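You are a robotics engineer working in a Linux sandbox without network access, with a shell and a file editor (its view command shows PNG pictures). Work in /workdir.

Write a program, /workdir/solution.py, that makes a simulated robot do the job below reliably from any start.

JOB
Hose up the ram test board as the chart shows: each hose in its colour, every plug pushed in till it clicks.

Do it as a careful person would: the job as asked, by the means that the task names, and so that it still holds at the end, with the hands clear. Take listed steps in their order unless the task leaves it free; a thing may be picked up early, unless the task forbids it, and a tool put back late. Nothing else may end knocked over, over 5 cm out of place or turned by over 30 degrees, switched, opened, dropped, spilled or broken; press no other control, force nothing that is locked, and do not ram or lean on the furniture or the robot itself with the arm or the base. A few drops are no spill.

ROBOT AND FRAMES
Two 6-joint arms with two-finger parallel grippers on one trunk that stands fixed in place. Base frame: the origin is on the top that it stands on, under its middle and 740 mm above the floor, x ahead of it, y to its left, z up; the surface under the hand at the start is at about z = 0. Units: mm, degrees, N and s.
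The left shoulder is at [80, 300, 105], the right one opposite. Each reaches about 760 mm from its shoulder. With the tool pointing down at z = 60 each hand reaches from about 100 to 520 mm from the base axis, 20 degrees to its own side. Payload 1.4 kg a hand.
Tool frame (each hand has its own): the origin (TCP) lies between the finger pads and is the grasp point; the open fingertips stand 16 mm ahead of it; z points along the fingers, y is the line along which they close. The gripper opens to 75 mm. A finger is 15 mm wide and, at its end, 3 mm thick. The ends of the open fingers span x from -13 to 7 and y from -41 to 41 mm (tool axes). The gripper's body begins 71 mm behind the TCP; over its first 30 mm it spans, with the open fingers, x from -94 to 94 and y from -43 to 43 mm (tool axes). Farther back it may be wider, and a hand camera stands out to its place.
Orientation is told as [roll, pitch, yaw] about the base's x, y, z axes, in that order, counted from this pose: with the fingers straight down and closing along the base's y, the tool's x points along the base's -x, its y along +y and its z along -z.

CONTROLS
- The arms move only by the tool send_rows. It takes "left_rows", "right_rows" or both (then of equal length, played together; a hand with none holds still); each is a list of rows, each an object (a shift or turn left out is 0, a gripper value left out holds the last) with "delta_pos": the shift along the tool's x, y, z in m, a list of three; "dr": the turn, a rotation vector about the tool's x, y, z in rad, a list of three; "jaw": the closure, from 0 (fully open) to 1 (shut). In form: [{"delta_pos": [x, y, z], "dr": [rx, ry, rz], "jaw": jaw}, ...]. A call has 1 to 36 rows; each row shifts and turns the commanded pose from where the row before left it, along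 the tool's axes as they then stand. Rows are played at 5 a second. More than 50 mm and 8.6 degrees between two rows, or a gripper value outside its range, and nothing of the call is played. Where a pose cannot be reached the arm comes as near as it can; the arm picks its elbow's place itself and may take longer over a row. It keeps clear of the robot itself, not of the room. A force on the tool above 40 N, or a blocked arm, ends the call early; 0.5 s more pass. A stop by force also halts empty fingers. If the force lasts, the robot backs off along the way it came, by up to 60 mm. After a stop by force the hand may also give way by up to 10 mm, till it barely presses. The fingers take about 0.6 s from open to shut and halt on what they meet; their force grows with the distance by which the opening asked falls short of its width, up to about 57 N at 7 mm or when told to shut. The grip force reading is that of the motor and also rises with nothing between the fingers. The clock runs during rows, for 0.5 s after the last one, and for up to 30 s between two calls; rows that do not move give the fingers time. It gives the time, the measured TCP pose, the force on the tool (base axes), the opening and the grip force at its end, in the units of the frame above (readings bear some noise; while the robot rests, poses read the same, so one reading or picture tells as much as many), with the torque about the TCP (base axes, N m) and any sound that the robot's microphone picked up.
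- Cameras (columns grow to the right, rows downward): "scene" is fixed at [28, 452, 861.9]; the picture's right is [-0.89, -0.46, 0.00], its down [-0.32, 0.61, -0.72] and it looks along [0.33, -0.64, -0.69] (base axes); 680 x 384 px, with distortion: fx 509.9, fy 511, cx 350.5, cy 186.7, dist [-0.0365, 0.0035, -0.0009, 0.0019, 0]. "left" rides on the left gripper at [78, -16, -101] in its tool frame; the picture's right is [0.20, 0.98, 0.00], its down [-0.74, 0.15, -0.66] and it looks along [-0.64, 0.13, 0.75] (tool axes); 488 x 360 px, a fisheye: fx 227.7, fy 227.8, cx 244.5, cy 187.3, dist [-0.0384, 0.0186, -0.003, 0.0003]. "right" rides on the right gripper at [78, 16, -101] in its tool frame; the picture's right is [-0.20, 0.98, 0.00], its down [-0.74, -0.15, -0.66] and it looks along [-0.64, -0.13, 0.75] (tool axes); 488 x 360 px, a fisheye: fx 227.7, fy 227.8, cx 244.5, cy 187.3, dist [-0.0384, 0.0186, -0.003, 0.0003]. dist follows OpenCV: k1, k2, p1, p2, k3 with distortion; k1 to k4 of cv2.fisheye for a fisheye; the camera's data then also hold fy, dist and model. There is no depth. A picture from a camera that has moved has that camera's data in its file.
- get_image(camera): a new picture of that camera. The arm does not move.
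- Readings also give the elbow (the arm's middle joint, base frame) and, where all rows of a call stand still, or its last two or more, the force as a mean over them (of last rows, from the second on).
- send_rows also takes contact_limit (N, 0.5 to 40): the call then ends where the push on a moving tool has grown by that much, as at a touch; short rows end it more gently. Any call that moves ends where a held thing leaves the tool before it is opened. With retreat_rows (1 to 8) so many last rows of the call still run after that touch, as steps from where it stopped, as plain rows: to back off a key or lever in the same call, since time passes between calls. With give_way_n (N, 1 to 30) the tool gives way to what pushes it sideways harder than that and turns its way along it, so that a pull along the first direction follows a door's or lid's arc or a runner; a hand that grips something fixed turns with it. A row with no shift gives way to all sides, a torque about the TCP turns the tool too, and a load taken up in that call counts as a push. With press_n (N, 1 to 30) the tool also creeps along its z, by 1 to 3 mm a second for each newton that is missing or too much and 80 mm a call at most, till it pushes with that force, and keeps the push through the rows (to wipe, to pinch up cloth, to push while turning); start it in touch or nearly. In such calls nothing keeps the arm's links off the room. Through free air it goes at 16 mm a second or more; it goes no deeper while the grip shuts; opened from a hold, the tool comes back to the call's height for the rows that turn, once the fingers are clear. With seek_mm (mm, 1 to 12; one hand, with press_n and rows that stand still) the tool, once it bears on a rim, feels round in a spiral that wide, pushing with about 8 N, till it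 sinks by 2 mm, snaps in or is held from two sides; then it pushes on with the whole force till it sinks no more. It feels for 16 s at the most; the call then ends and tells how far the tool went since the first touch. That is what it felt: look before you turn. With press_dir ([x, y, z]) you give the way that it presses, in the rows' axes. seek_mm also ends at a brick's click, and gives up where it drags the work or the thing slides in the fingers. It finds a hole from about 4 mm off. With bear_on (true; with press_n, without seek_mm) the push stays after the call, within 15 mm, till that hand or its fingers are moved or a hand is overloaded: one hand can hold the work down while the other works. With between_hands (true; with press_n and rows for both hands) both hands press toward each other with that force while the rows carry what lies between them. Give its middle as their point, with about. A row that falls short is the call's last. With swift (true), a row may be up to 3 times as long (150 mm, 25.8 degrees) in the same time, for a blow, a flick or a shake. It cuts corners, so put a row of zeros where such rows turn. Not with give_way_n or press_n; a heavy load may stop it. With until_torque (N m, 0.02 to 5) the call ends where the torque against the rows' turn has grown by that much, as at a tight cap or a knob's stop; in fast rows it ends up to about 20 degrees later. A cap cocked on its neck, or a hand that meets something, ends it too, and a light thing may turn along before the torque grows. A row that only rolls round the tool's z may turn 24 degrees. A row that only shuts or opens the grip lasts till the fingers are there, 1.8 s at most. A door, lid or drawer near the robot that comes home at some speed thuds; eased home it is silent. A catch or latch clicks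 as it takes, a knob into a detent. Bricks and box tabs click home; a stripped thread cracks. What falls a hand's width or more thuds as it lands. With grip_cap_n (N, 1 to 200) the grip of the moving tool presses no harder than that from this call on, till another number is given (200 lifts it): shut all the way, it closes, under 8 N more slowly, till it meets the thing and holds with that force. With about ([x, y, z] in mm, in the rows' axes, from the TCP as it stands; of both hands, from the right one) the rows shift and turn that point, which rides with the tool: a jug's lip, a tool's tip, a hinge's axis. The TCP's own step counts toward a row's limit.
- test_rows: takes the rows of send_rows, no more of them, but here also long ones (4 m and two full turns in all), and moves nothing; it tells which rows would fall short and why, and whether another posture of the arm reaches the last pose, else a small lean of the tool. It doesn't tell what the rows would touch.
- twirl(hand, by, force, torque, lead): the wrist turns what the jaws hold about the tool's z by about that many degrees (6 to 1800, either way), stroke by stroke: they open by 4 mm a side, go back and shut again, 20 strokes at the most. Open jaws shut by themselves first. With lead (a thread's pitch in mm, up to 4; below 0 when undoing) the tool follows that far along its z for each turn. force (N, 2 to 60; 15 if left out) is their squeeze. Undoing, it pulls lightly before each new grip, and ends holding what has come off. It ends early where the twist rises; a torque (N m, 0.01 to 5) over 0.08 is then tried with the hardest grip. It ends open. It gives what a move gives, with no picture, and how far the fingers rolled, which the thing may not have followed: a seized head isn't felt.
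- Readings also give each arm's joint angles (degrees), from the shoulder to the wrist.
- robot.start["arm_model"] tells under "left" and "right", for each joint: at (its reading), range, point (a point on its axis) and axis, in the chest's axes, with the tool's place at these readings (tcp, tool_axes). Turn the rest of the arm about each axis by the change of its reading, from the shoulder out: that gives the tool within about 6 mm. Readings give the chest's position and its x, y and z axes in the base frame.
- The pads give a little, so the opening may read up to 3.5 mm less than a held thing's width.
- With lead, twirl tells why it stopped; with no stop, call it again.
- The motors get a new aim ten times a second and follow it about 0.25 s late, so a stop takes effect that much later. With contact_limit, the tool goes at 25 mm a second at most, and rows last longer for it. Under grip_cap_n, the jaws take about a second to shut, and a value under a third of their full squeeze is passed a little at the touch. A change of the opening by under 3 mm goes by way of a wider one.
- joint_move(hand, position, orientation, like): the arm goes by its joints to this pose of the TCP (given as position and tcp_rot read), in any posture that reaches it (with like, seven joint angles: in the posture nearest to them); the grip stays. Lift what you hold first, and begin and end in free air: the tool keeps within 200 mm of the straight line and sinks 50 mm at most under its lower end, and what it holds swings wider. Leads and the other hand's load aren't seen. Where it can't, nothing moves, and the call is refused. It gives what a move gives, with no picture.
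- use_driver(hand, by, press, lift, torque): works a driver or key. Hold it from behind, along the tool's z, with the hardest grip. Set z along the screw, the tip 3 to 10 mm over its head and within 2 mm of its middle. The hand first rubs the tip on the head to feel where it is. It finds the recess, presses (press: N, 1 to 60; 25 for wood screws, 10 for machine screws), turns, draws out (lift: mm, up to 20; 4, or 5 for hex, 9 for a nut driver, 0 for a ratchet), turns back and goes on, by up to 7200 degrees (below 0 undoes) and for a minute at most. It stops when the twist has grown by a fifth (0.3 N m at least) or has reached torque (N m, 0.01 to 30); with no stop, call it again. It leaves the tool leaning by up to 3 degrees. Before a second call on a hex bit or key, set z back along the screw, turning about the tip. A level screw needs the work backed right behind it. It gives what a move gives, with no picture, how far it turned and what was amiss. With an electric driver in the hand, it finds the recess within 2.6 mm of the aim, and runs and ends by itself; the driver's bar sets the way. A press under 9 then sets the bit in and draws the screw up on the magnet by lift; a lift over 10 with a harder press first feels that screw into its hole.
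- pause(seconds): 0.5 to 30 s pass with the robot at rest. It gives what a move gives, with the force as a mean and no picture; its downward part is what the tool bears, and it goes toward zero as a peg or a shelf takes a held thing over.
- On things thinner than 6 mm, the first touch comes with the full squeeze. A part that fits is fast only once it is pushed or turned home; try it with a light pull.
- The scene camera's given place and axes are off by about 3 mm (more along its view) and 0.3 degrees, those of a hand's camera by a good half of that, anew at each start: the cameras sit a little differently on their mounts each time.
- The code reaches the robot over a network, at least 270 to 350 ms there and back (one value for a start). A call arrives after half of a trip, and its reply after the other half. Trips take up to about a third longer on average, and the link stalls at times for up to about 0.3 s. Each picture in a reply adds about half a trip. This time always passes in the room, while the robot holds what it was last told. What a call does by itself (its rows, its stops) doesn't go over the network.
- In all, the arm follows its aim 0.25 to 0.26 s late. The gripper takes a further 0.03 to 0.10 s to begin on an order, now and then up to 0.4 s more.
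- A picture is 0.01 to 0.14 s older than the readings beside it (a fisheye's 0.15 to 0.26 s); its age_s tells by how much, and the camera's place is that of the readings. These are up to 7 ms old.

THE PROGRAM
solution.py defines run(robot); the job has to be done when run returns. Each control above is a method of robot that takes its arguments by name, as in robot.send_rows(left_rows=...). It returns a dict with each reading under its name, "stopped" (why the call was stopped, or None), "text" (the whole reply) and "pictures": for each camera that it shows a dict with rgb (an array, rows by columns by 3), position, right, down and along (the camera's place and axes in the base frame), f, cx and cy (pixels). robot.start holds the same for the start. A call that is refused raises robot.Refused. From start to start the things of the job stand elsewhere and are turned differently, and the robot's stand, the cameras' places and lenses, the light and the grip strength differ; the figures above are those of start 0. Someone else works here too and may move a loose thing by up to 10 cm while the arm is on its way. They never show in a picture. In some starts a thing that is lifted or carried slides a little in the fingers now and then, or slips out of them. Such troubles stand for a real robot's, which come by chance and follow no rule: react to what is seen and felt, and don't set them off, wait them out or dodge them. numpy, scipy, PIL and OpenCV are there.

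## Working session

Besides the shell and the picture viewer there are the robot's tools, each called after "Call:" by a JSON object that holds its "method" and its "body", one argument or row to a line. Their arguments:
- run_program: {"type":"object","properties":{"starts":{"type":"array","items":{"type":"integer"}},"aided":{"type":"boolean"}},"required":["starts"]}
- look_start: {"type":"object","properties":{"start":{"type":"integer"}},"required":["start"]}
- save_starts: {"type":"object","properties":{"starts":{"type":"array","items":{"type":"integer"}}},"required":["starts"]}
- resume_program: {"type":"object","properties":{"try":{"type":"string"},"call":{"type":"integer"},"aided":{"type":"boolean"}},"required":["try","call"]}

Start 0 reads:
t: 0.0
left_position: [398.2, 295.7, 116.3]
left_tcp_rot: [-0.4, 0.6, 0.0]
left_force: [0.6, -0.5, 0.5]
left_moment: [-0.03, 0.0, 0.0]
left_opening: 75.0
left_gripper_force: 0.1
left_joint angles: [0.5, 25.3, 0.0, 75.7, 79.7, 89.6, 0.5]
left_elbow: [193.6, 299.2, 344.1]
right_position: [187.9, -627.7, 118.6]
right_tcp_rot: [-0.4, 0.3, -0.3]
right_force: [-0.1, -0.9, -0.3]
right_moment: [-0.05, -0.02, 0.01]
right_opening: 74.8
right_gripper_force: 0.0
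right_joint angles: [-62.2, 21.7, 0.0, 80.2, 77.9, 90.4, -61.9]
right_elbow: [110.4, -402.6, 349.3]
chest position: [0.2, 0.2, 105.0]
chest axes: [[1.0, 0.0, 0.0], [0.0, 1.0, 0.0], [0.0, 0.0, 1.0]]
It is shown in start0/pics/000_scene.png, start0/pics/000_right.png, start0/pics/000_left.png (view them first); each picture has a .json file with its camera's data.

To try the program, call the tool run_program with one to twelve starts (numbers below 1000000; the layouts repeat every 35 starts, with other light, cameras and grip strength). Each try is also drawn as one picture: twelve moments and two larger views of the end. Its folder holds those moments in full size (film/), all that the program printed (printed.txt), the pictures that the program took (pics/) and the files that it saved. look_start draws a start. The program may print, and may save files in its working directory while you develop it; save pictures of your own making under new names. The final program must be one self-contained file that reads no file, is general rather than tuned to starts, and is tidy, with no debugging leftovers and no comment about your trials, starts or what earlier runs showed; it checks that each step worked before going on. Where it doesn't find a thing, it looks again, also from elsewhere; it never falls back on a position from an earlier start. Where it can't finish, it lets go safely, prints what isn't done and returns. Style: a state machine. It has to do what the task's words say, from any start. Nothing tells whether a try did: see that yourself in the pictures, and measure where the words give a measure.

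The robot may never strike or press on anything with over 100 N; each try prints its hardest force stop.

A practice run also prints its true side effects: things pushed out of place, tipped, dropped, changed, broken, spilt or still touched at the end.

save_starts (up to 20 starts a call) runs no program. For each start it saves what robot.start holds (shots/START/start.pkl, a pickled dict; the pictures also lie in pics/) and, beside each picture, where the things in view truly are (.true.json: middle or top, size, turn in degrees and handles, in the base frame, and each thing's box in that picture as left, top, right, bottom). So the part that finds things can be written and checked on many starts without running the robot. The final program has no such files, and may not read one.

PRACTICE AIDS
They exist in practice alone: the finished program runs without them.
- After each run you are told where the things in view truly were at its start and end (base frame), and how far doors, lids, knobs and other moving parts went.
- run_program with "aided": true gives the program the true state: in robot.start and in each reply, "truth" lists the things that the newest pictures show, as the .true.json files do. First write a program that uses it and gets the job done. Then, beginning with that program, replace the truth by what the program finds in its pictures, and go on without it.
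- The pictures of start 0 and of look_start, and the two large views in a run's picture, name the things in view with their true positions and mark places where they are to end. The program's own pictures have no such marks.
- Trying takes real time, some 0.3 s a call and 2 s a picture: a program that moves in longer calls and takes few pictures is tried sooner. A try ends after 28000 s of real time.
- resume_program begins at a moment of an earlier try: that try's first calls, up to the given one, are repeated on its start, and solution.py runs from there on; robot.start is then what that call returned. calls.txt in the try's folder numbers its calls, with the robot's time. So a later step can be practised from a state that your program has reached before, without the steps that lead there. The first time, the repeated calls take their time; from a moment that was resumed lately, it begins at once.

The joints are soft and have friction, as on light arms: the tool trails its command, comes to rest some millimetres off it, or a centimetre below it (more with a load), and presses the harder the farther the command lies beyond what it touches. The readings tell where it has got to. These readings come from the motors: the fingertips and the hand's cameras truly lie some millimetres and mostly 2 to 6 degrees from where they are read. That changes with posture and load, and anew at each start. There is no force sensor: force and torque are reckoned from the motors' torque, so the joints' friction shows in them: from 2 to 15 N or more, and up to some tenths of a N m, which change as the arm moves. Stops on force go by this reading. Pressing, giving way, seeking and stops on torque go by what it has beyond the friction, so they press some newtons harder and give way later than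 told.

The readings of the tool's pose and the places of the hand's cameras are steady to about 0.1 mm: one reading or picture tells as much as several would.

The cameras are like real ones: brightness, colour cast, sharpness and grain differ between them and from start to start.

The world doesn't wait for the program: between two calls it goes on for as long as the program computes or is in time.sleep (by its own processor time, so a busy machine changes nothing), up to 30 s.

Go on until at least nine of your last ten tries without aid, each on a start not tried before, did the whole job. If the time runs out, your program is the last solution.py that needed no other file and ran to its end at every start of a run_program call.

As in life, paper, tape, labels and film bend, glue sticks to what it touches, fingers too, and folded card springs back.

```bash
cd /workdir; ls -laR . | head -60; nproc; free -g; python3 -c "import cv2, numpy, scipy; print(cv2.__version__, numpy.__version__, scipy.__version__)"; pip list 2>/dev/null
```

```text
.:
total 16
drwxr-xr-x  4 agent agent 4096 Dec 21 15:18 .
drwxr-xr-x 22 root  root  4096 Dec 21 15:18 ..
drwxr-xr-x  2 agent agent 4096 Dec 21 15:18 pics
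drwxr-xr-x  3 agent agent 4096 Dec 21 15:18 start0

./pics:
total 8
drwxr-xr-x 2 agent agent 4096 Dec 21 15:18 .
drwxr-xr-x 4 agent agent 4096 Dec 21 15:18 ..

./start0:
total 12
drwxr-xr-x 3 agent agent 4096 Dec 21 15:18 .
drwxr-xr-x 4 agent agent 4096 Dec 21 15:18 ..
drwxr-xr-x 2 agent agent 4096 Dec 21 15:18 pics

./start0/pics:
total 828
drwxr-xr-x 2 agent agent   4096 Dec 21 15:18 .
drwxr-xr-x 3 agent agent   4096 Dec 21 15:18 ..
-rw-r--r-- 1 agent agent    269 Jan  1  1970 000_left.json
-rw-r--r-- 1 agent agent 241974 Jan  1  1970 000_left.png
-rw-r--r-- 1 agent agent    274 Jan  1  1970 000_right.json
-rw-r--r-- 1 agent agent 216716 Jan  1  1970 000_right.png
-rw-r--r-- 1 agent agent    272 Jan  1  1970 000_scene.json
-rw-r--r-- 1 agent agent 363139 Jan  1  1970 000_scene.png
2
               total        used        free      shared  buff/cache   available
Mem:               3           0           3           0           0           3
Swap:              0           0           0
4.12.0 2.3.5 1.16.1
```

View /workdir/start0/pics/000_scene.png

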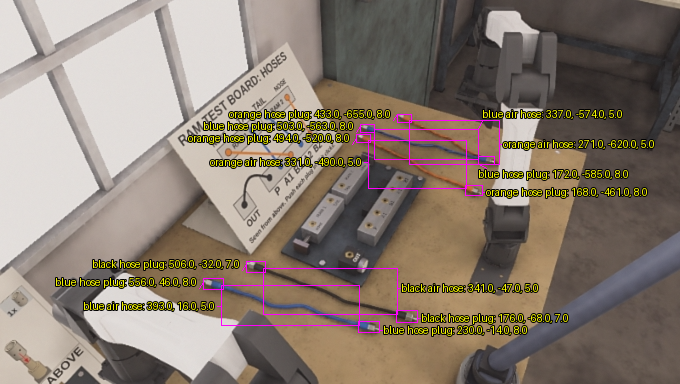

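View /workdir/start0/pics/000_left.png

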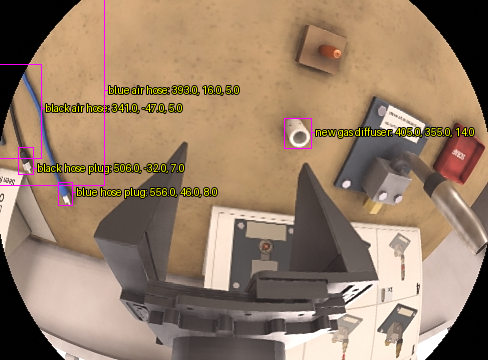

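View /workdir/start0/pics/000_right.png

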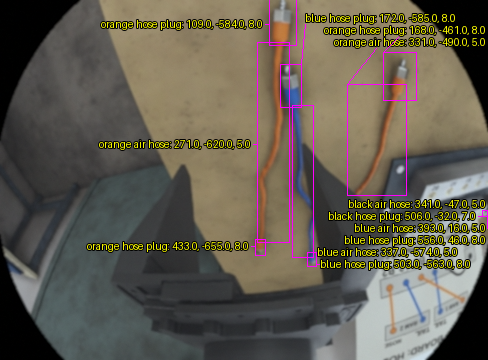

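Call:
{"method": "save_starts", "body": {
  "starts": [0,1,2,3,4,5,6,7,8,9,10,11,12,13,14,15,16,17,18,19]
}}

```text
shots/0: start.pkl, pics/000_scene.true.json, pics/000_right.true.json, pics/000_left.true.json
shots/1: start.pkl, pics/000_scene.true.json, pics/000_right.true.json, pics/000_left.true.json
shots/2: start.pkl, pics/000_scene.true.json, pics/000_right.true.json, pics/000_left.true.json
shots/3: start.pkl, pics/000_scene.true.json, pics/000_right.true.json, pics/000_left.true.json
shots/4: start.pkl, pics/000_scene.true.json, pics/000_right.true.json, pics/000_left.true.json
shots/5: start.pkl, pics/000_scene.true.json, pics/000_right.true.json, pics/000_left.true.json
shots/6: start.pkl, pics/000_scene.true.json, pics/000_right.true.json, pics/000_left.true.json
shots/7: start.pkl, pics/000_scene.true.json, pics/000_right.true.json, pics/000_left.true.json
shots/8: start.pkl, pics/000_scene.true.json, pics/000_right.true.json, pics/000_left.true.json
shots/9: start.pkl, pics/000_scene.true.json, pics/000_right.true.json, pics/000_left.true.json
shots/10: start.pkl, pics/000_scene.true.json, pics/000_right.true.json, pics/000_left.true.json
shots/11: start.pkl, pics/000_scene.true.json, pics/000_right.true.json, pics/000_left.true.json
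shots/12: start.pkl, pics/000_scene.true.json, pics/000_right.true.json, pics/000_left.true.json
shots/13: start.pkl, pics/000_scene.true.json, pics/000_right.true.json, pics/000_left.true.json
shots/14: start.pkl, pics/000_scene.true.json, pics/000_right.true.json, pics/000_left.true.json
shots/15: start.pkl, pics/000_scene.true.json, pics/000_right.true.json, pics/000_left.true.json
shots/16: start.pkl, pics/000_scene.true.json, pics/000_right.true.json, pics/000_left.true.json
shots/17: start.pkl, pics/000_scene.true.json, pics/000_right.true.json, pics/000_left.true.json
shots/18: start.pkl, pics/000_scene.true.json, pics/000_right.true.json, pics/000_left.true.json
shots/19: start.pkl, pics/000_scene.true.json, pics/000_right.true.json, pics/000_left.true.json
```

```bash
cd /workdir; cat start0/pics/*.json; ls -R shots | head -40; python3 -V; python3 -m pip list 2>/dev/null | head -50; which gcc g++ cc
```

```text
{"position": [321.7, 280.3, 217.6], "right": [-0.2035, 0.9791, -0.005], "down": [0.7453, 0.1582, 0.6476], "along": [0.6349, 0.128, -0.762], "f": 227.7, "cx": 244.5, "cy": 187.3, "fy": 227.8, "dist": [-0.0384, 0.0186, -0.003, 0.0003], "model": "fisheye", "age_s": 0.235}{"position": [110.9, -609.7, 219.5], "right": [0.2072, 0.9783, -0.0075], "down": [0.7412, -0.1521, 0.6538], "along": [0.6385, -0.1409, -0.7566], "f": 227.7, "cx": 244.5, "cy": 187.3, "fy": 227.8, "dist": [-0.0384, 0.0186, -0.003, 0.0003], "model": "fisheye", "age_s": 0.224}{"position": [28.0, 452.0, 861.9], "right": [-0.8882, -0.4594, 0.0], "down": [-0.3179, 0.6146, -0.7219], "along": [0.3316, -0.6413, -0.692], "f": 509.9, "cx": 350.5, "cy": 186.7, "fy": 511.0, "dist": [-0.0365, 0.0035, -0.0009, 0.0019, 0], "model": "radial", "age_s": 0.02}shots:
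0
1
10
11
12
13
14
15
16
17
18
19
2
3
4
5
6
7
8
9

shots/0:
pics
start.pkl

shots/0/pics:
000_left.json
000_left.png
000_left.true.json
000_right.json
000_right.png
000_right.true.json
000_scene.json
000_scene.png
000_scene.true.json

shots/1:
pics
start.pkl
Python 3.13.15which: no gcc in (/usr/local/sbin:/usr/local/bin:/usr/sbin:/usr/bin:/sbin:/bin)
which: no g++ in (/usr/local/sbin:/usr/local/bin:/usr/sbin:/usr/bin:/sbin:/bin)
which: no cc in (/usr/local/sbin:/usr/local/bin:/usr/sbin:/usr/bin:/sbin:/bin)
```

```bash
cd /workdir; cat shots/0/pics/000_scene.true.json; echo; python3 -c "
import pickle
d=pickle.load(open('shots/0/start.pkl','rb'))
for k,v in d.items():
    if k=='pictures':
        for c,p in v.items(): print(c,{a:(b if a!='rgb' else b.shape) for a,b in p.items()})
    else: print(k,repr(v))
"
mkdir -p view; python3 -c "
from PIL import Image
im=Image.open('shots/0/pics/000_scene.png'); print(im.size)
im.crop((150,30,520,350)).resize((1480,1280),Image.LANCZOS).save('view/a.png')
"
```

```text
{"time_s": 0.0, "things": [{"name": "black air hose", "centre": [341.0, -47.0, 5.0], "corners": [[197.0, -65.0, 6.0], [197.0, -65.0, 6.0], [485.0, -34.0, 7.0], [485.0, -34.0, 7.0]], "top_z": 7.0, "box": [263, 268, 397, 314]}, {"name": "black hose plug", "centre": [176.0, -68.0, 7.0], "size": [14.0, 17.0, 42.0], "yaw": -84.0, "tilt": 92, "foot_top_z": [-4.0, 19.0], "box": [396, 310, 417, 322]}, {"name": "black hose plug", "centre": [506.0, -32.0, 7.0], "size": [14.0, 17.0, 42.0], "yaw": -84.0, "tilt": 90, "foot_top_z": [-4.0, 18.0], "box": [246, 261, 265, 272]}, {"name": "blue air hose", "centre": [393.0, 16.0, 5.0], "corners": [[251.0, -10.0, 8.0], [251.0, -10.0, 8.0], [536.0, 42.0, 8.0], [536.0, 42.0, 8.0]], "top_z": 8.0, "box": [221, 285, 359, 325]}, {"name": "blue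 hose plug", "centre": [230.0, -14.0, 8.0], "size": [14.0, 17.0, 42.0], "yaw": -80.0, "tilt": 91, "foot_top_z": [0.0, 17.0], "box": [358, 321, 379, 332]}, {"name": "blue hose plug", "centre": [556.0, 46.0, 8.0], "size": [14.0, 17.0, 42.0], "yaw": -80.0, "tilt": 91, "foot_top_z": [0.0, 17.0], "box": [203, 278, 223, 289]}, {"name": "orange air hose", "centre": [331.0, -490.0, 5.0], "corners": [[188.0, -465.0, 8.0], [474.0, -516.0, 8.0], [474.0, -516.0, 8.0], [188.0, -465.0, 8.0]], "top_z": 8.0, "box": [368, 140, 466, 188]}, {"name": "orange hose plug", "centre": [168.0, -461.0, 8.0], "size": [14.0, 17.0, 42.0], "yaw": -100.0, "tilt": 91, "foot_top_z": [-1.0, 17.0], "box": [465, 185, 482, 195]}, {"name": "orange hose plug", "centre": [494.0, -520.0, 8.0], "size": [14.0, 17.0, 42.0], "yaw": -100.0, "tilt": 91, "foot_top_z": [0.0, 17.0], "box": [356, 134, 370, 142]}, {"name": "blue air hose", "centre": [337.0, -574.0, 5.0], "corners": [[193.0, -583.0, 8.0], [193.0, -583.0, 8.0], [482.0, -564.0, 8.0], [482.0, -564.0, 8.0]], "top_z": 8.0, "box": [374, 129, 478, 159]}, {"name": "blue hose plug", "centre": [172.0, -585.0, 8.0], "size": [14.0, 17.0, 42.0], "yaw": -87.0, "tilt": 91, "foot_top_z": [0.0, 17.0], "box": [478, 156, 494, 164]}, {"name": "blue hose plug", "centre": [503.0, -563.0, 8.0], "size": [14.0, 17.0, 42.0], "yaw": -86.0, "tilt": 91, "foot_top_z": [0.0, 17.0], "box": [360, 124, 374, 132]}, {"name": "orange air hose", "centre": [271.0, -620.0, 5.0], "corners": [[129.0, -589.0, 8.0], [413.0, -651.0, 8.0], [413.0, -651.0, 8.0], [129.0, -589.0, 8.0]], "top_z": 8.0, "box": [409, 120, 499, 164]}, {"name": "orange hose plug", "centre": [109.0, -584.0, 8.0], "size": [14.0, 17.0, 42.0], "yaw": -103.0, "tilt": 91, "foot_top_z": [-1.0, 17.0]}, {"name": "orange hose plug", "centre":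 [433.0, -655.0, 8.0], "size": [14.0, 17.0, 42.0], "yaw": -102.0, "tilt": 91, "foot_top_z": [-1.0, 17.0], "box": [397, 114, 411, 122]}, {"name": "new gas diffuser", "centre": [405.0, 355.0, 14.0], "size": [20.0, 20.0, 28.0], "yaw": 90.0, "tilt": 0, "foot_top_z": [0.0, 28.0]}]}
stopped None
text 't: 0.0\nleft_position: [398.2, 295.7, 116.3]\nleft_tcp_rot: [-0.4, 0.6, 0.0]\nleft_force: [0.6, -0.5, 0.5]\nleft_moment: [-0.03, 0.0, 0.0]\nleft_opening: 75.0\nleft_gripper_force: 0.1\nleft_joint angles: [0.5, 25.3, 0.0, 75.7, 79.7, 89.6, 0.5]\nleft_elbow: [193.6, 299.2, 344.1]\nright_position: [187.9, -627.7, 118.6]\nright_tcp_rot: [-0.4, 0.3, -0.3]\nright_force: [-0.1, -0.9, -0.3]\nright_moment: [-0.05, -0.02, 0.01]\nright_opening: 74.8\nright_gripper_force: 0.0\nright_joint angles: [-62.2, 21.7, 0.0, 80.2, 77.9, 90.4, -61.9]\nright_elbow: [110.4, -402.6, 349.3]\nchest position: [0.2, 0.2, 105.0]\nchest axes: [[1.0, 0.0, 0.0], [0.0, 1.0, 0.0], [0.0, 0.0, 1.0]]'
t 0.0
left_position [398.2, 295.7, 116.3]
left_tcp_rot [-0.4, 0.6, 0.0]
left_force [0.6, -0.5, 0.5]
left_moment [-0.03, 0.0, 0.0]
left_opening 75.0
left_gripper_force 0.1
left_joint angles [0.5, 25.3, 0.0, 75.7, 79.7, 89.6, 0.5]
left_elbow [193.6, 299.2, 344.1]
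right_position [187.9, -627.7, 118.6]
right_tcp_rot [-0.4, 0.3, -0.3]
right_force [-0.1, -0.9, -0.3]
right_moment [-0.05, -0.02, 0.01]
right_opening 74.8
right_gripper_force 0.0
right_joint angles [-62.2, 21.7, 0.0, 80.2, 77.9, 90.4, -61.9]
right_elbow [110.4, -402.6, 349.3]
chest position [0.2, 0.2, 105.0]
chest axes [[1.0, 0.0, 0.0], [0.0, 1.0, 0.0], [0.0, 0.0, 1.0]]
scene {'position': array([ 28. , 452. , 861.9]), 'right': array([-0.8882, -0.4594,  0.    ]), 'down': array([-0.3179,  0.6146, -0.7219]), 'along': array([ 0.3316, -0.6413, -0.692 ]), 'f': 509.9, 'cx': 350.5, 'cy': 186.7, 'fy': 511.0, 'dist': array([-0.0365,  0.0035, -0.0009,  0.0019,  0.    ]), 'model': 'radial', 'age_s': 0.02, 'rgb': (384, 680, 3)}
right {'position': array([ 110.9, -609.7,  219.5]), 'right': array([ 0.2072,  0.9783, -0.0075]), 'down': array([ 0.7412, -0.1521,  0.6538]), 'along': array([ 0.6385, -0.1409, -0.7566]), 'f': 227.7, 'cx': 244.5, 'cy': 187.3, 'fy': 227.8, 'dist': array([-0.0384,  0.0186, -0.003 ,  0.0003]), 'model': 'fisheye', 'age_s': 0.224, 'rgb': (360, 488, 3)}
left {'position': array([321.7, 280.3, 217.6]), 'right': array([-0.2035,  0.9791, -0.005 ]), 'down': array([0.7453, 0.1582, 0.6476]), 'along': array([ 0.6349,  0.128 , -0.762 ]), 'f': 227.7, 'cx': 244.5, 'cy': 187.3, 'fy': 227.8, 'dist': array([-0.0384,  0.0186, -0.003 ,  0.0003]), 'model': 'fisheye', 'age_s': 0.235, 'rgb': (360, 488, 3)}
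arm_model {'left': {'at': [0.46, 25.29, 0.0, 75.67, 79.65, 89.6, 0.49], 'range': [[-148.0, 173.0], [-88.0, 118.0], [0.0, 0.0], [2.0, 175.0], [-88.0, 88.0], [2.0, 178.0], [-118.0, 118.0]], 'point': [[60.0, 300.0, -40.9], [80.0, 299.8, 0.0], [80.0, 299.8, 0.0], [192.8, 298.9, 238.7], [444.7, 296.9, 251.1], [483.4, 296.6, 176.6], [443.5, 296.7, 141.8]], 'axis': [[0.0, 0.0, -1.0], [0.008, 1.0, 0.0], [0.0, 0.0, 0.0], [0.008, 1.0, 0.0], [0.008, 1.0, 0.0], [0.9999, -0.008, -0.0107], [0.0107, 0.007, 0.9999]], 'slides': [False, False, False, False, False, False, False], 'tcp': [398.1, 295.7, 11.3], 'tool_axes': [[-0.9999, -0.0005, 0.0107], [-0.0006, 1.0, -0.007], [-0.0107, -0.007, -0.9999]]}, 'right': {'at': [-62.15, 21.67, 0.0, 80.21, 77.93, 90.43, -61.9], 'range': [[-148.0, 173.0], [-88.0, 118.0], [0.0, 0.0], [2.0, 175.0], [-88.0, 88.0], [2.0, 178.0], [-118.0, 118.0]], 'point': [[60.0, -300.0, -40.9], [69.4, -317.7, 0.0], [69.4, -317.7, 0.0], [114.9, -403.9, 245.4], [232.7, -626.8, 253.6], [251.2, -661.9, 179.8], [232.6, -627.2, 144.3]], 'axis': [[0.0, 0.0, 1.0], [0.8842, 0.4671, 0.0], [0.0, 0.0, 0.0], [0.8842, 0.4671, 0.0], [0.8842, 0.4671, 0.0], [-0.4671, 0.8842, -0.0033], [-0.0052, -0.0064, -1.0]], 'slides': [False, False, False, False, False, False, False], 'tcp': [187.9, -627.9, 13.6], 'tool_axes': [[-1.0, 0.0044, 0.0052], [0.0044, 1.0, -0.0064], [-0.0052, -0.0064, -1.0]]}}
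(680, 384)
```

View /workdir/view/a.png

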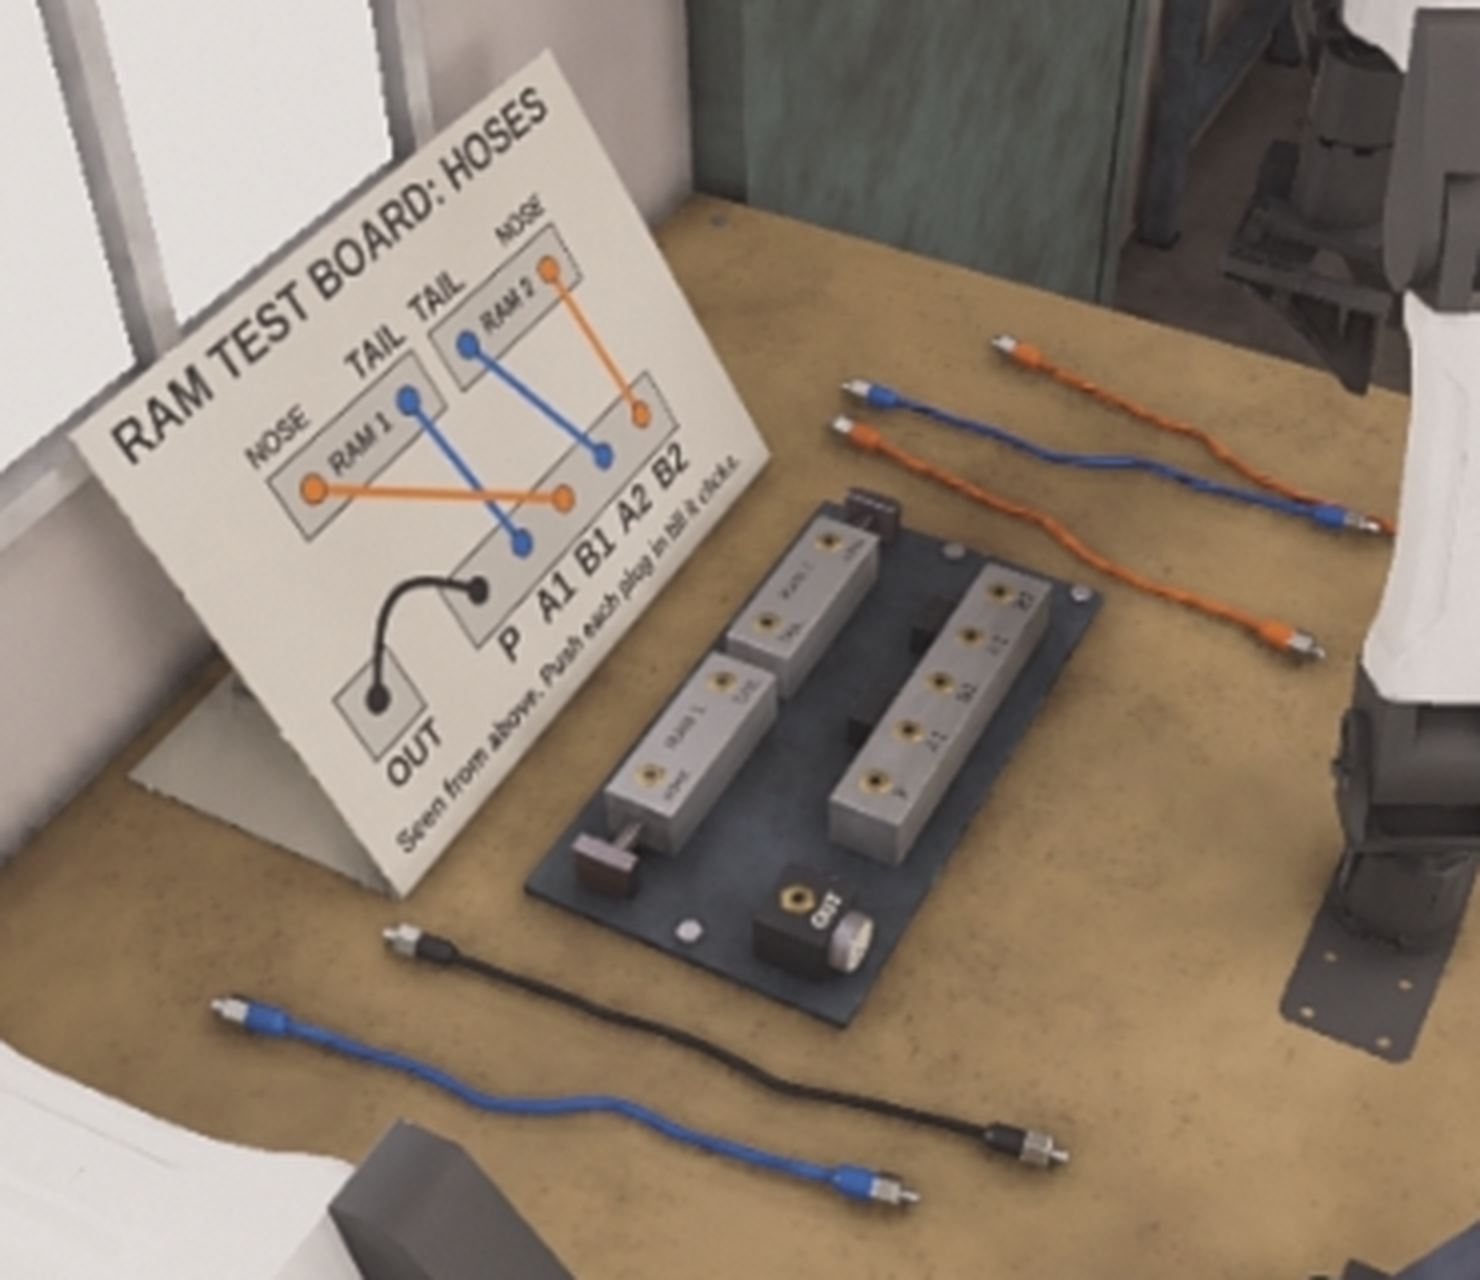

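```bash
cd /workdir; python3 -c "
from PIL import Image, ImageDraw
for g in range(0,20,6):
    W=Image.new('RGB',(1360,1152))
    for k,i in enumerate(range(g,min(g+6,20))):
        im=Image.open(f'shots/{i}/pics/000_scene.png').convert('RGB'); ImageDraw.Draw(im).text((5,5),str(i),fill=(255,0,0))
        W.paste(im,((k%2)*680,(k//2)*384))
    W.save(f'view/m{g}.png')
"
```

```text
(no output)
```

View /workdir/view/m0.png

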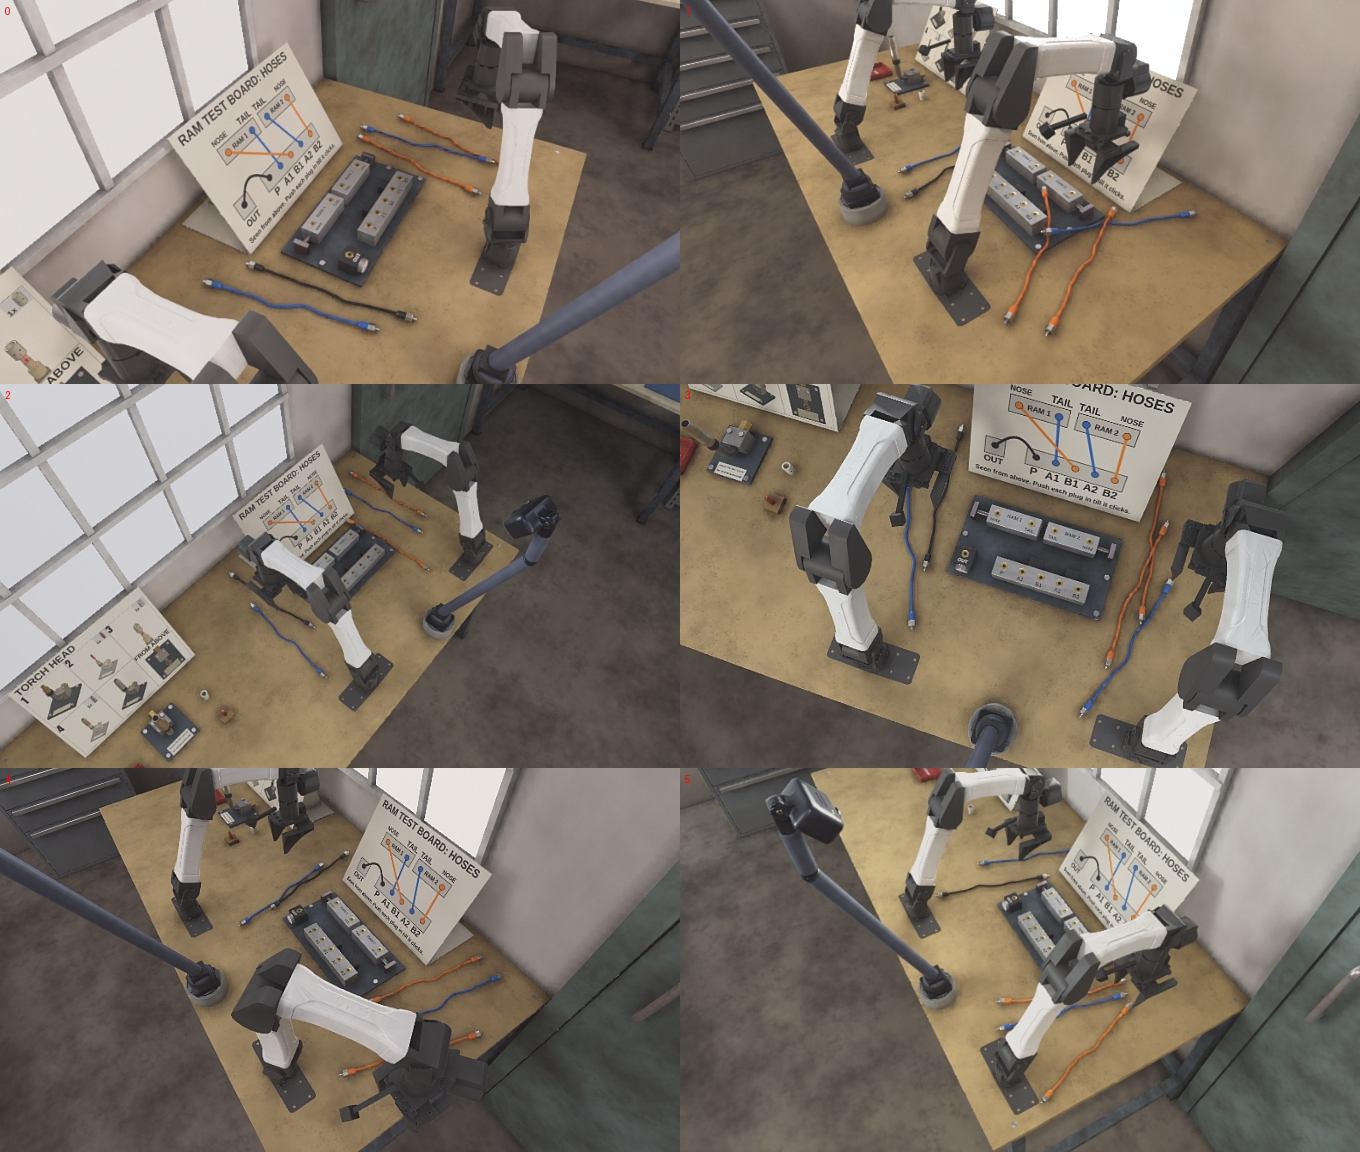

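View /workdir/view/m6.png

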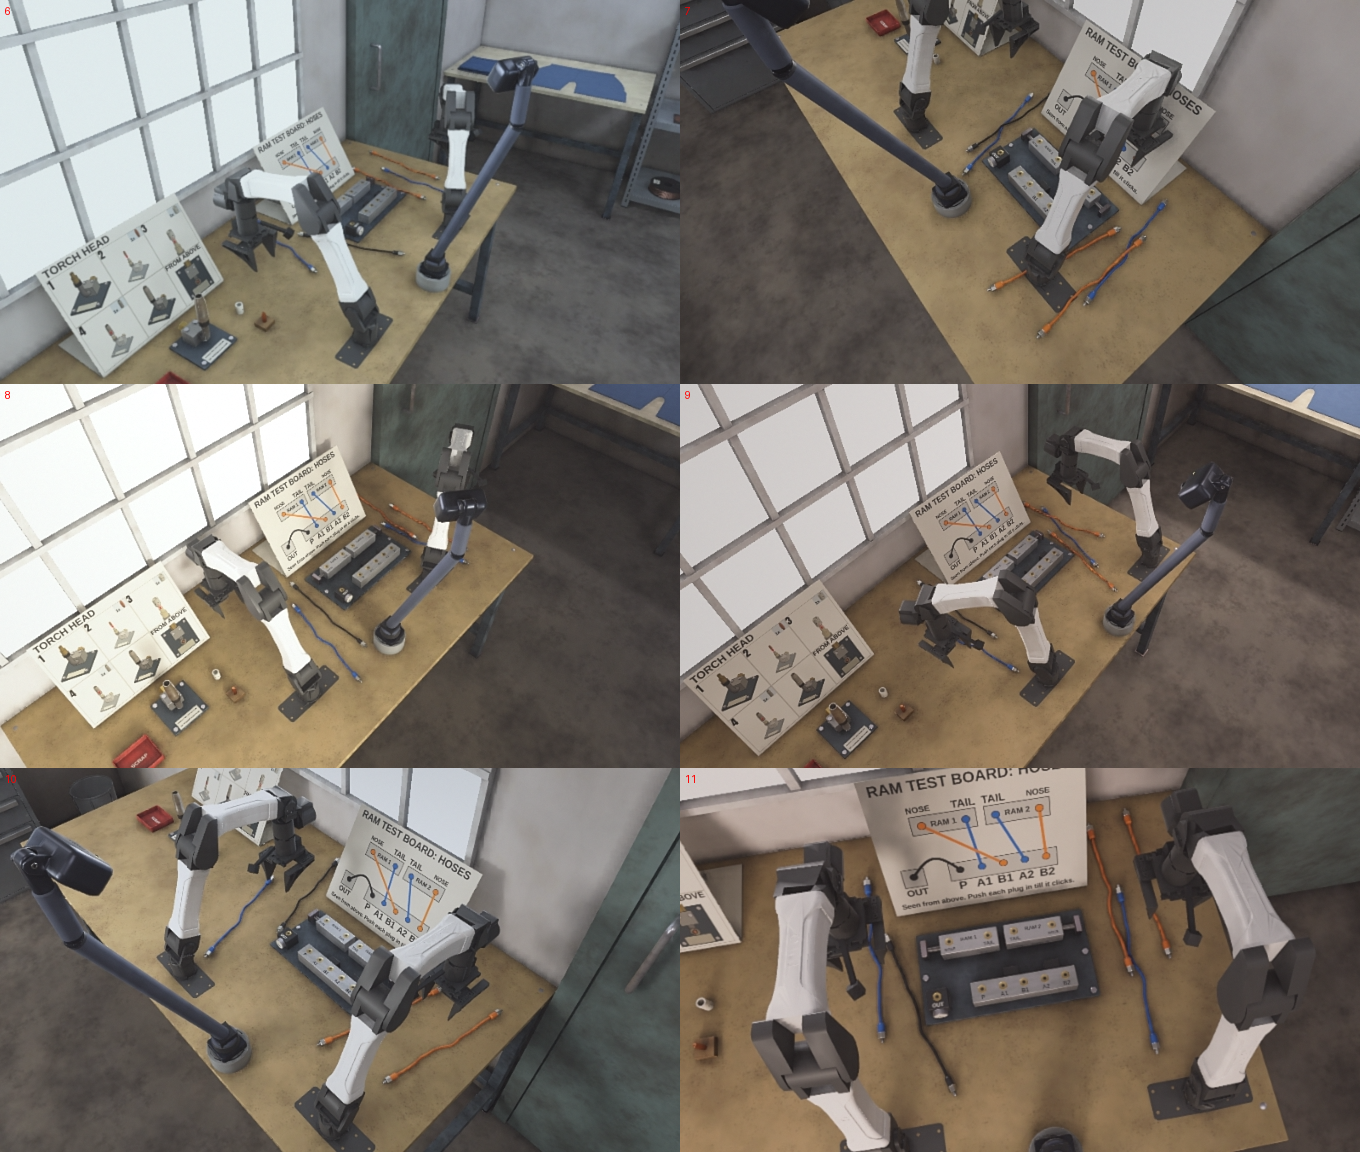

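View /workdir/view/m12.png

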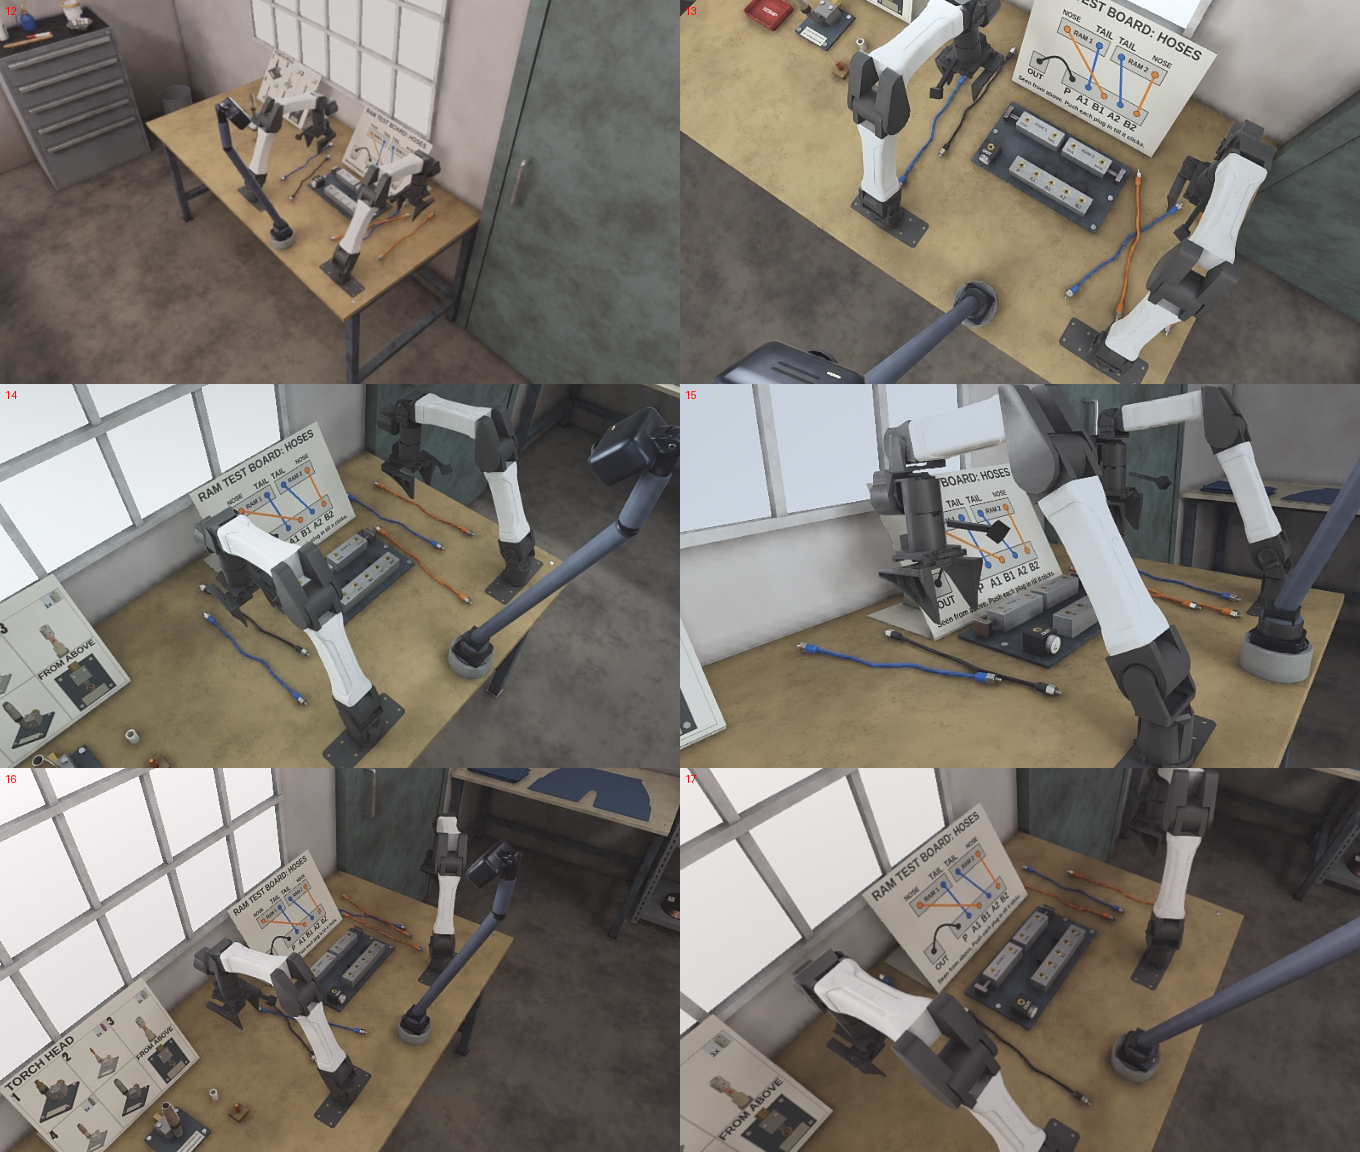

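Call:
{"method": "save_starts", "body": {
  "starts": [20,21,22,23,24,25,26,27,28,29,30,31,32,33,34]
}}

```text
shots/20: start.pkl, pics/000_scene.true.json, pics/000_right.true.json, pics/000_left.true.json
shots/21: start.pkl, pics/000_scene.true.json, pics/000_right.true.json, pics/000_left.true.json
start 22: the simulator could not run this start; take another
shots/23: start.pkl, pics/000_scene.true.json, pics/000_right.true.json, pics/000_left.true.json
shots/24: start.pkl, pics/000_scene.true.json, pics/000_right.true.json, pics/000_left.true.json
shots/25: start.pkl, pics/000_scene.true.json, pics/000_right.true.json, pics/000_left.true.json
shots/26: start.pkl, pics/000_scene.true.json, pics/000_right.true.json, pics/000_left.true.json
shots/27: start.pkl, pics/000_scene.true.json, pics/000_right.true.json, pics/000_left.true.json
shots/28: start.pkl, pics/000_scene.true.json, pics/000_right.true.json, pics/000_left.true.json
shots/29: start.pkl, pics/000_scene.true.json, pics/000_right.true.json, pics/000_left.true.json
shots/30: start.pkl, pics/000_scene.true.json, pics/000_right.true.json, pics/000_left.true.json
shots/31: start.pkl, pics/000_scene.true.json, pics/000_right.true.json, pics/000_left.true.json
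shots/32: start.pkl, pics/000_scene.true.json, pics/000_right.true.json, pics/000_left.true.json
shots/33: start.pkl, pics/000_scene.true.json, pics/000_right.true.json, pics/000_left.true.json
shots/34: start.pkl, pics/000_scene.true.json, pics/000_right.true.json, pics/000_left.true.json
```

```bash
cd /workdir; python3 -c "
from PIL import Image, ImageDraw
for g in range(18,35,6):
    W=Image.new('RGB',(1360,1152))
    for k,i in enumerate(range(g,min(g+6,35))):
        im=Image.open(f'shots/{i}/pics/000_scene.png').convert('RGB'); ImageDraw.Draw(im).text((5,5),str(i),fill=(255,0,0))
        W.paste(im,((k%2)*680,(k//2)*384))
    W.save(f'view/m{g}.png')
"
python3 - <<'E'
import json,pickle,glob
for i in range(35):
    d=pickle.load(open(f'/workdir/shots/{i}/start.pkl','rb'))
    T={}
    for f in glob.glob(f'/workdir/shots/{i}/pics/*.true.json'):
        for t in json.load(open(f))['things']:
            T[(t['name'],tuple(t['centre']))]=t
    print(i,'L',[round(x) for x in d['left_position']],'R',[round(x) for x in d['right_position']],'cam',d['scene']['position'].round() if 'scene' in d else d['pictures']['scene']['position'].round())
    print('    ',' '.join(f"{k[0][:3]}({k[1][0]:.0f},{k[1][1]:.0f},{k[1][2]:.0f})" for k in T if 'plug' in k[0]), [k[0] for k in T if 'hose' not in k[0] and 'diff' not in k[0]])
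E
```

```text
0 L [398, 296, 116] R [188, -628, 119] cam [ 28. 452. 862.]
     bla(176,-68,7) bla(506,-32,7) blu(230,-14,8) blu(556,46,8) ora(168,-461,8) ora(494,-520,8) blu(172,-585,8) blu(503,-563,8) ora(109,-584,8) ora(433,-655,8) []
1 L [398, 296, 110] R [397, -297, 121] cam [-115. -792.  632.]
     bla(108,-14,7) bla(429,68,7) blu(137,90,8) blu(468,112,8) ora(109,-436,7) ora(353,-224,33) blu(283,-330,28) blu(583,-461,8) ora(153,-498,7) ora(450,-350,8) []
2 L [397, 296, 128] R [399, -296, 127] cam [-253.  774. 1526.]
     bla(324,271,7) bla(654,302,7) blu(180,371,8) blu(510,341,8) ora(167,-159,7) ora(497,-140,15) blu(276,-274,8) blu(606,-246,8) ora(312,-346,8) ora(643,-335,8) []
3 L [397, 296, 115] R [397, -296, 120] cam [ 127.  -48. 1026.]
     bla(292,260,7) bla(621,296,7) blu(158,244,8) blu(463,373,8) ora(209,-192,7) ora(537,-234,8) blu(94,-173,8) blu(409,-276,8) ora(324,-235,8) ora(654,-201,8) []
4 L [398, 296, 120] R [201, -524, 123] cam [  32. -622.  860.]
     bla(288,168,7) bla(611,245,7) blu(182,162,8) blu(503,243,8) ora(342,-281,8) ora(668,-340,8) blu(338,-363,8) blu(665,-416,8) ora(180,-396,8) ora(494,-502,8) []
5 L [398, 296, 115] R [398, -296, 120] cam [-113. -729. 1178.]
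     bla(151,329,7) bla(471,241,7) blu(327,390,8) blu(645,296,8) ora(145,-111,7) ora(458,-213,7) blu(108,-182,8) blu(432,-251,8) ora(112,-397,8) ora(426,-292,8) []
6 L [397, 296, 115] R [188, -628, 119] cam [-403. 1130. 1036.]
     bla(144,-59,7) bla(464,25,7) blu(332,154,8) blu(646,47,8) ora(224,-404,8) ora(551,-455,8) blu(116,-483,8) blu(445,-519,8) ora(238,-569,8) ora(564,-626,8) []
7 L [397, 296, 120] R [386, -221, 126] cam [-149. -522.  893.]
     bla(138,114,7) bla(469,136,7) blu(84,58,8) blu(397,167,8) ora(-48,-262,8) ora(275,-335,8) blu(105,-420,8) blu(431,-361,8) ora(-24,-410,8) ora(307,-395,9) []
8 L [396, 296, 115] R [188, -628, 119] cam [-502.  718. 1406.]
     bla(55,67,7) bla(387,55,7) blu(-14,168,8) blu(313,115,8) ora(224,-413,8) blu(14,-437,8) blu(342,-386,8) ora(54,-492,8) ora(385,-485,8) ['new contact tip']
9 L [275, 458, 92] R [398, -297, 126] cam [-359.  906. 1408.]
     bla(290,296,7) bla(621,297,7) blu(158,347,8) blu(487,388,8) ora(91,-110,7) ora(415,-181,7) blu(204,-160,7) blu(519,-265,7) ora(269,-289,7) ora(596,-242,7) ['new contact tip']
10 L [397, 296, 118] R [395, -296, 123] cam [-212. -630. 1101.]
     bla(347,235,7) bla(662,338,7) blu(142,302,8) blu(452,419,8) ora(184,-134,8) ora(502,-227,8) blu(296,-184,8) ora(228,-312,8) ora(552,-377,8) []
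11 L [396, 296, 128] R [398, -297, 128] cam [  67.   36. 1025.]
     bla(158,175,7) bla(476,268,7) blu(285,299,8) blu(616,303,8) ora(333,-223,8) ora(664,-210,8) blu(169,-235,8) blu(500,-241,8) ora(356,-310,8) ora(688,-301,8) []
12 L [394, 296, 115] R [399, -296, 120] cam [ -731. -1259.  1519.]
     bla(176,181,7) bla(484,303,7) blu(229,317,8) blu(556,375,8) ora(163,-130,7) ora(479,-230,7) blu(471,-187,8) ora(238,-328,8) ora(568,-299,8) []
13 L [397, 296, 115] R [397, -296, 120] cam [  34. -125. 1035.]
     bla(270,282,7) bla(601,291,7) blu(142,325,8) blu(471,360,8) ora(156,-285,7) ora(467,-172,7) blu(138,-170,8) blu(447,-288,8) ora(188,-397,8) ora(514,-339,8) []
14 L [397, 296, 115] R [397, -296, 120] cam [-241.  654. 1059.]
     bla(302,257,7) bla(630,304,7) blu(214,345,8) blu(545,353,8) ora(110,-141,8) ora(439,-180,8) blu(279,-245,8) blu(610,-225,8) ora(249,-349,8) ora(580,-330,8) []
15 L [398, 297, 108] R [397, -296, 121] cam [-116.  807.  386.]
     bla(244,268,7) bla(576,276,7) blu(335,295,8) blu(649,399,8) ora(112,-171,7) ora(441,-170,7) blu(137,-256,8) blu(455,-347,8) ora(191,-167,7) ora(514,-243,7) []
16 L [394, 296, 115] R [191, -628, 119] cam [-363.  922. 1272.]
     bla(202,247,7) bla(515,139,8) blu(136,91,8) blu(451,194,8) ora(162,-341,7) ora(494,-352,7) blu(269,-408,8) ora(229,-385,8) ora(555,-444,8) ['new contact tip']
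17 L [397, 296, 116] R [191, -627, 119] cam [  7. 424. 835.]
     bla(57,138,7) bla(386,100,7) blu(301,187,8) blu(628,136,8) ora(228,-368,8) blu(217,-411,8) blu(548,-425,8) ora(79,-492,8) ora(410,-482,8) ['new contact tip']
18 L [398, 296, 115] R [189, -628, 119] cam [-128.  337.  876.]
     bla(169,-17,7) bla(497,33,7) blu(160,66,8) blu(487,121,8) ora(49,-442,8) ora(380,-439,8) blu(175,-620,7) blu(473,-487,7) ora(244,-586,7) ['new contact tip']
19 L [397, 296, 115] R [398, -296, 120] cam [-580. -928. 1240.]
     bla(143,328,7) bla(464,246,7) blu(264,398,8) blu(578,290,8) ora(97,-191,8) ora(428,-208,8) blu(245,-268,8) blu(576,-286,8) ora(207,-366,8) ora(538,-371,8) []
20 L [397, 296, 129] R [398, -296, 126] cam [-282. -868. 1453.]
     bla(278,235,7) bla(607,274,7) blu(165,351,8) blu(496,337,8) ora(144,-143,8) ora(471,-200,8) blu(258,-189,8) blu(585,-243,8) ora(221,-364,8) ora(552,-340,8) []
21 L [398, 296, 120] R [398, -296, 120] cam [ 32. 344. 906.]
     bla(288,137,7) bla(601,236,7) blu(123,172,7) blu(454,162,8) ora(139,-385,7) ora(459,-297,8) blu(220,-279,8) blu(547,-335,8) ora(160,-288,7) ora(466,-414,7) []Traceback (most recent call last):
  File "<string>", line 6, in <module>
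    im=Image.open(f'shots/{i}/pics/000_scene.png').convert('RGB'); ImageDraw.Draw(im).text((5,5),str(i),fill=(255,0,0))
       ~~~~~~~~~~^^^^^^^^^^^^^^^^^^^^^^^^^^^^^^^^^
    fp = builtins.open(filename, "rb")
FileNotFoundError: [Errno 2] No such file or directory: 'shots/22/pics/000_scene.png'
Traceback (most recent call last):
  File "<stdin>", line 3, in <module>
FileNotFoundError: [Errno 2] No such file or directory: '/workdir/shots/22/start.pkl'
```

```bash
cd /workdir; cat > topview.py <<'E'
import json,pickle,glob,os
import numpy as np, cv2
def proj(cam,P):
    P=np.asarray(P,float); d=P-cam['position']
    x=d@cam['right']; y=d@cam['down']; z=d@cam['along']
    k=cam['dist']
    if cam['model']=='fisheye':
        r=np.hypot(x,y); th=np.arctan2(r,z); t2=th*th
        td=th*(1+t2*(k[0]+t2*(k[1]+t2*(k[2]+t2*k[3]))))
        s=td/np.maximum(r,1e-9); u=x*s; v=y*s
    else:
        a=x/z;b=y/z;r2=a*a+b*b; g=1+r2*(k[0]+r2*(k[1]+r2*k[4]))
        u=a*g+2*k[2]*a*b+k[3]*(r2+2*a*a); v=b*g+k[2]*(r2+2*b*b)+2*k[3]*a*b
    return np.stack([cam['f']*u+cam['cx'],cam['fy']*v+cam['cy']],-1)
def top(cam,z=5,x0=-100,x1=800,y0=-750,y1=550,res=2):
    xs=np.arange(x1,x0,-res); ys=np.arange(y1,y0,-res)
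    X,Y=np.meshgrid(xs,ys,indexing='ij')
    uv=proj(cam,np.stack([X,Y,np.full_like(X,z)],-1)).astype(np.float32)
    return cv2.remap(cam['rgb'],uv[...,0],uv[...,1],cv2.INTER_CUBIC)
if __name__=='__main__':
    ids=[i for i in range(35) if os.path.exists(f'shots/{i}/start.pkl')]
    for g in range(0,len(ids),12):
        W=np.zeros((450*4,650*3,3),np.uint8)
        for k,i in enumerate(ids[g:g+12]):
            d=pickle.load(open(f'shots/{i}/start.pkl','rb'))
            im=top(d['scene'] if 'scene' in d else d['pictures']['scene']).copy()
            T={}
            for f in glob.glob(f'/workdir/shots/{i}/pics/*.true.json'):
                for t in json.load(open(f))['things']:
                    T[(t['name'],tuple(t['centre']))]=t
            for (n,c) in T:
                if 'plug' in n: cv2.circle(im,(int((550-c[1])/2),int((800-c[0])/2)),8,{'bla':(0,0,0),'blu':(0,0,255),'ora':(255,100,0)}[n[:3]],1)
            cv2.putText(im,str(i),(5,25),0,1,(255,0,0),2)
            W[(k//3)*450:(k//3+1)*450,(k%3)*650:(k%3+1)*650]=im
        cv2.imwrite(f'view/t{g}.png',W[...,::-1])
    for i in ids[22:]:
        d=pickle.load(open(f'/workdir/shots/{i}/start.pkl','rb'))
        T={}
        for f in glob.glob(f'/workdir/shots/{i}/pics/*.true.json'):
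            for t in json.load(open(f))['things']:
                T[(t['name'],tuple(t['centre']))]=t
        print(i,'L',[round(x) for x in d['left_position']],'R',[round(x) for x in d['right_position']],'cam',d['scene']['position'].round())
        print('    ',' '.join(f"{k[0][:3]}({k[1][0]:.0f},{k[1][1]:.0f},{k[1][2]:.0f})" for k in T if 'plug' in k[0]))
E
python3 topview.py
```

```text
Traceback (most recent call last):
  File "/workdir/topview.py", line 42, in <module>
    print(i,'L',[round(x) for x in d['left_position']],'R',[round(x) for x in d['right_position']],'cam',d['scene']['position'].round())
                                                                                                         ~^^^^^^^^^
KeyError: 'scene'
```

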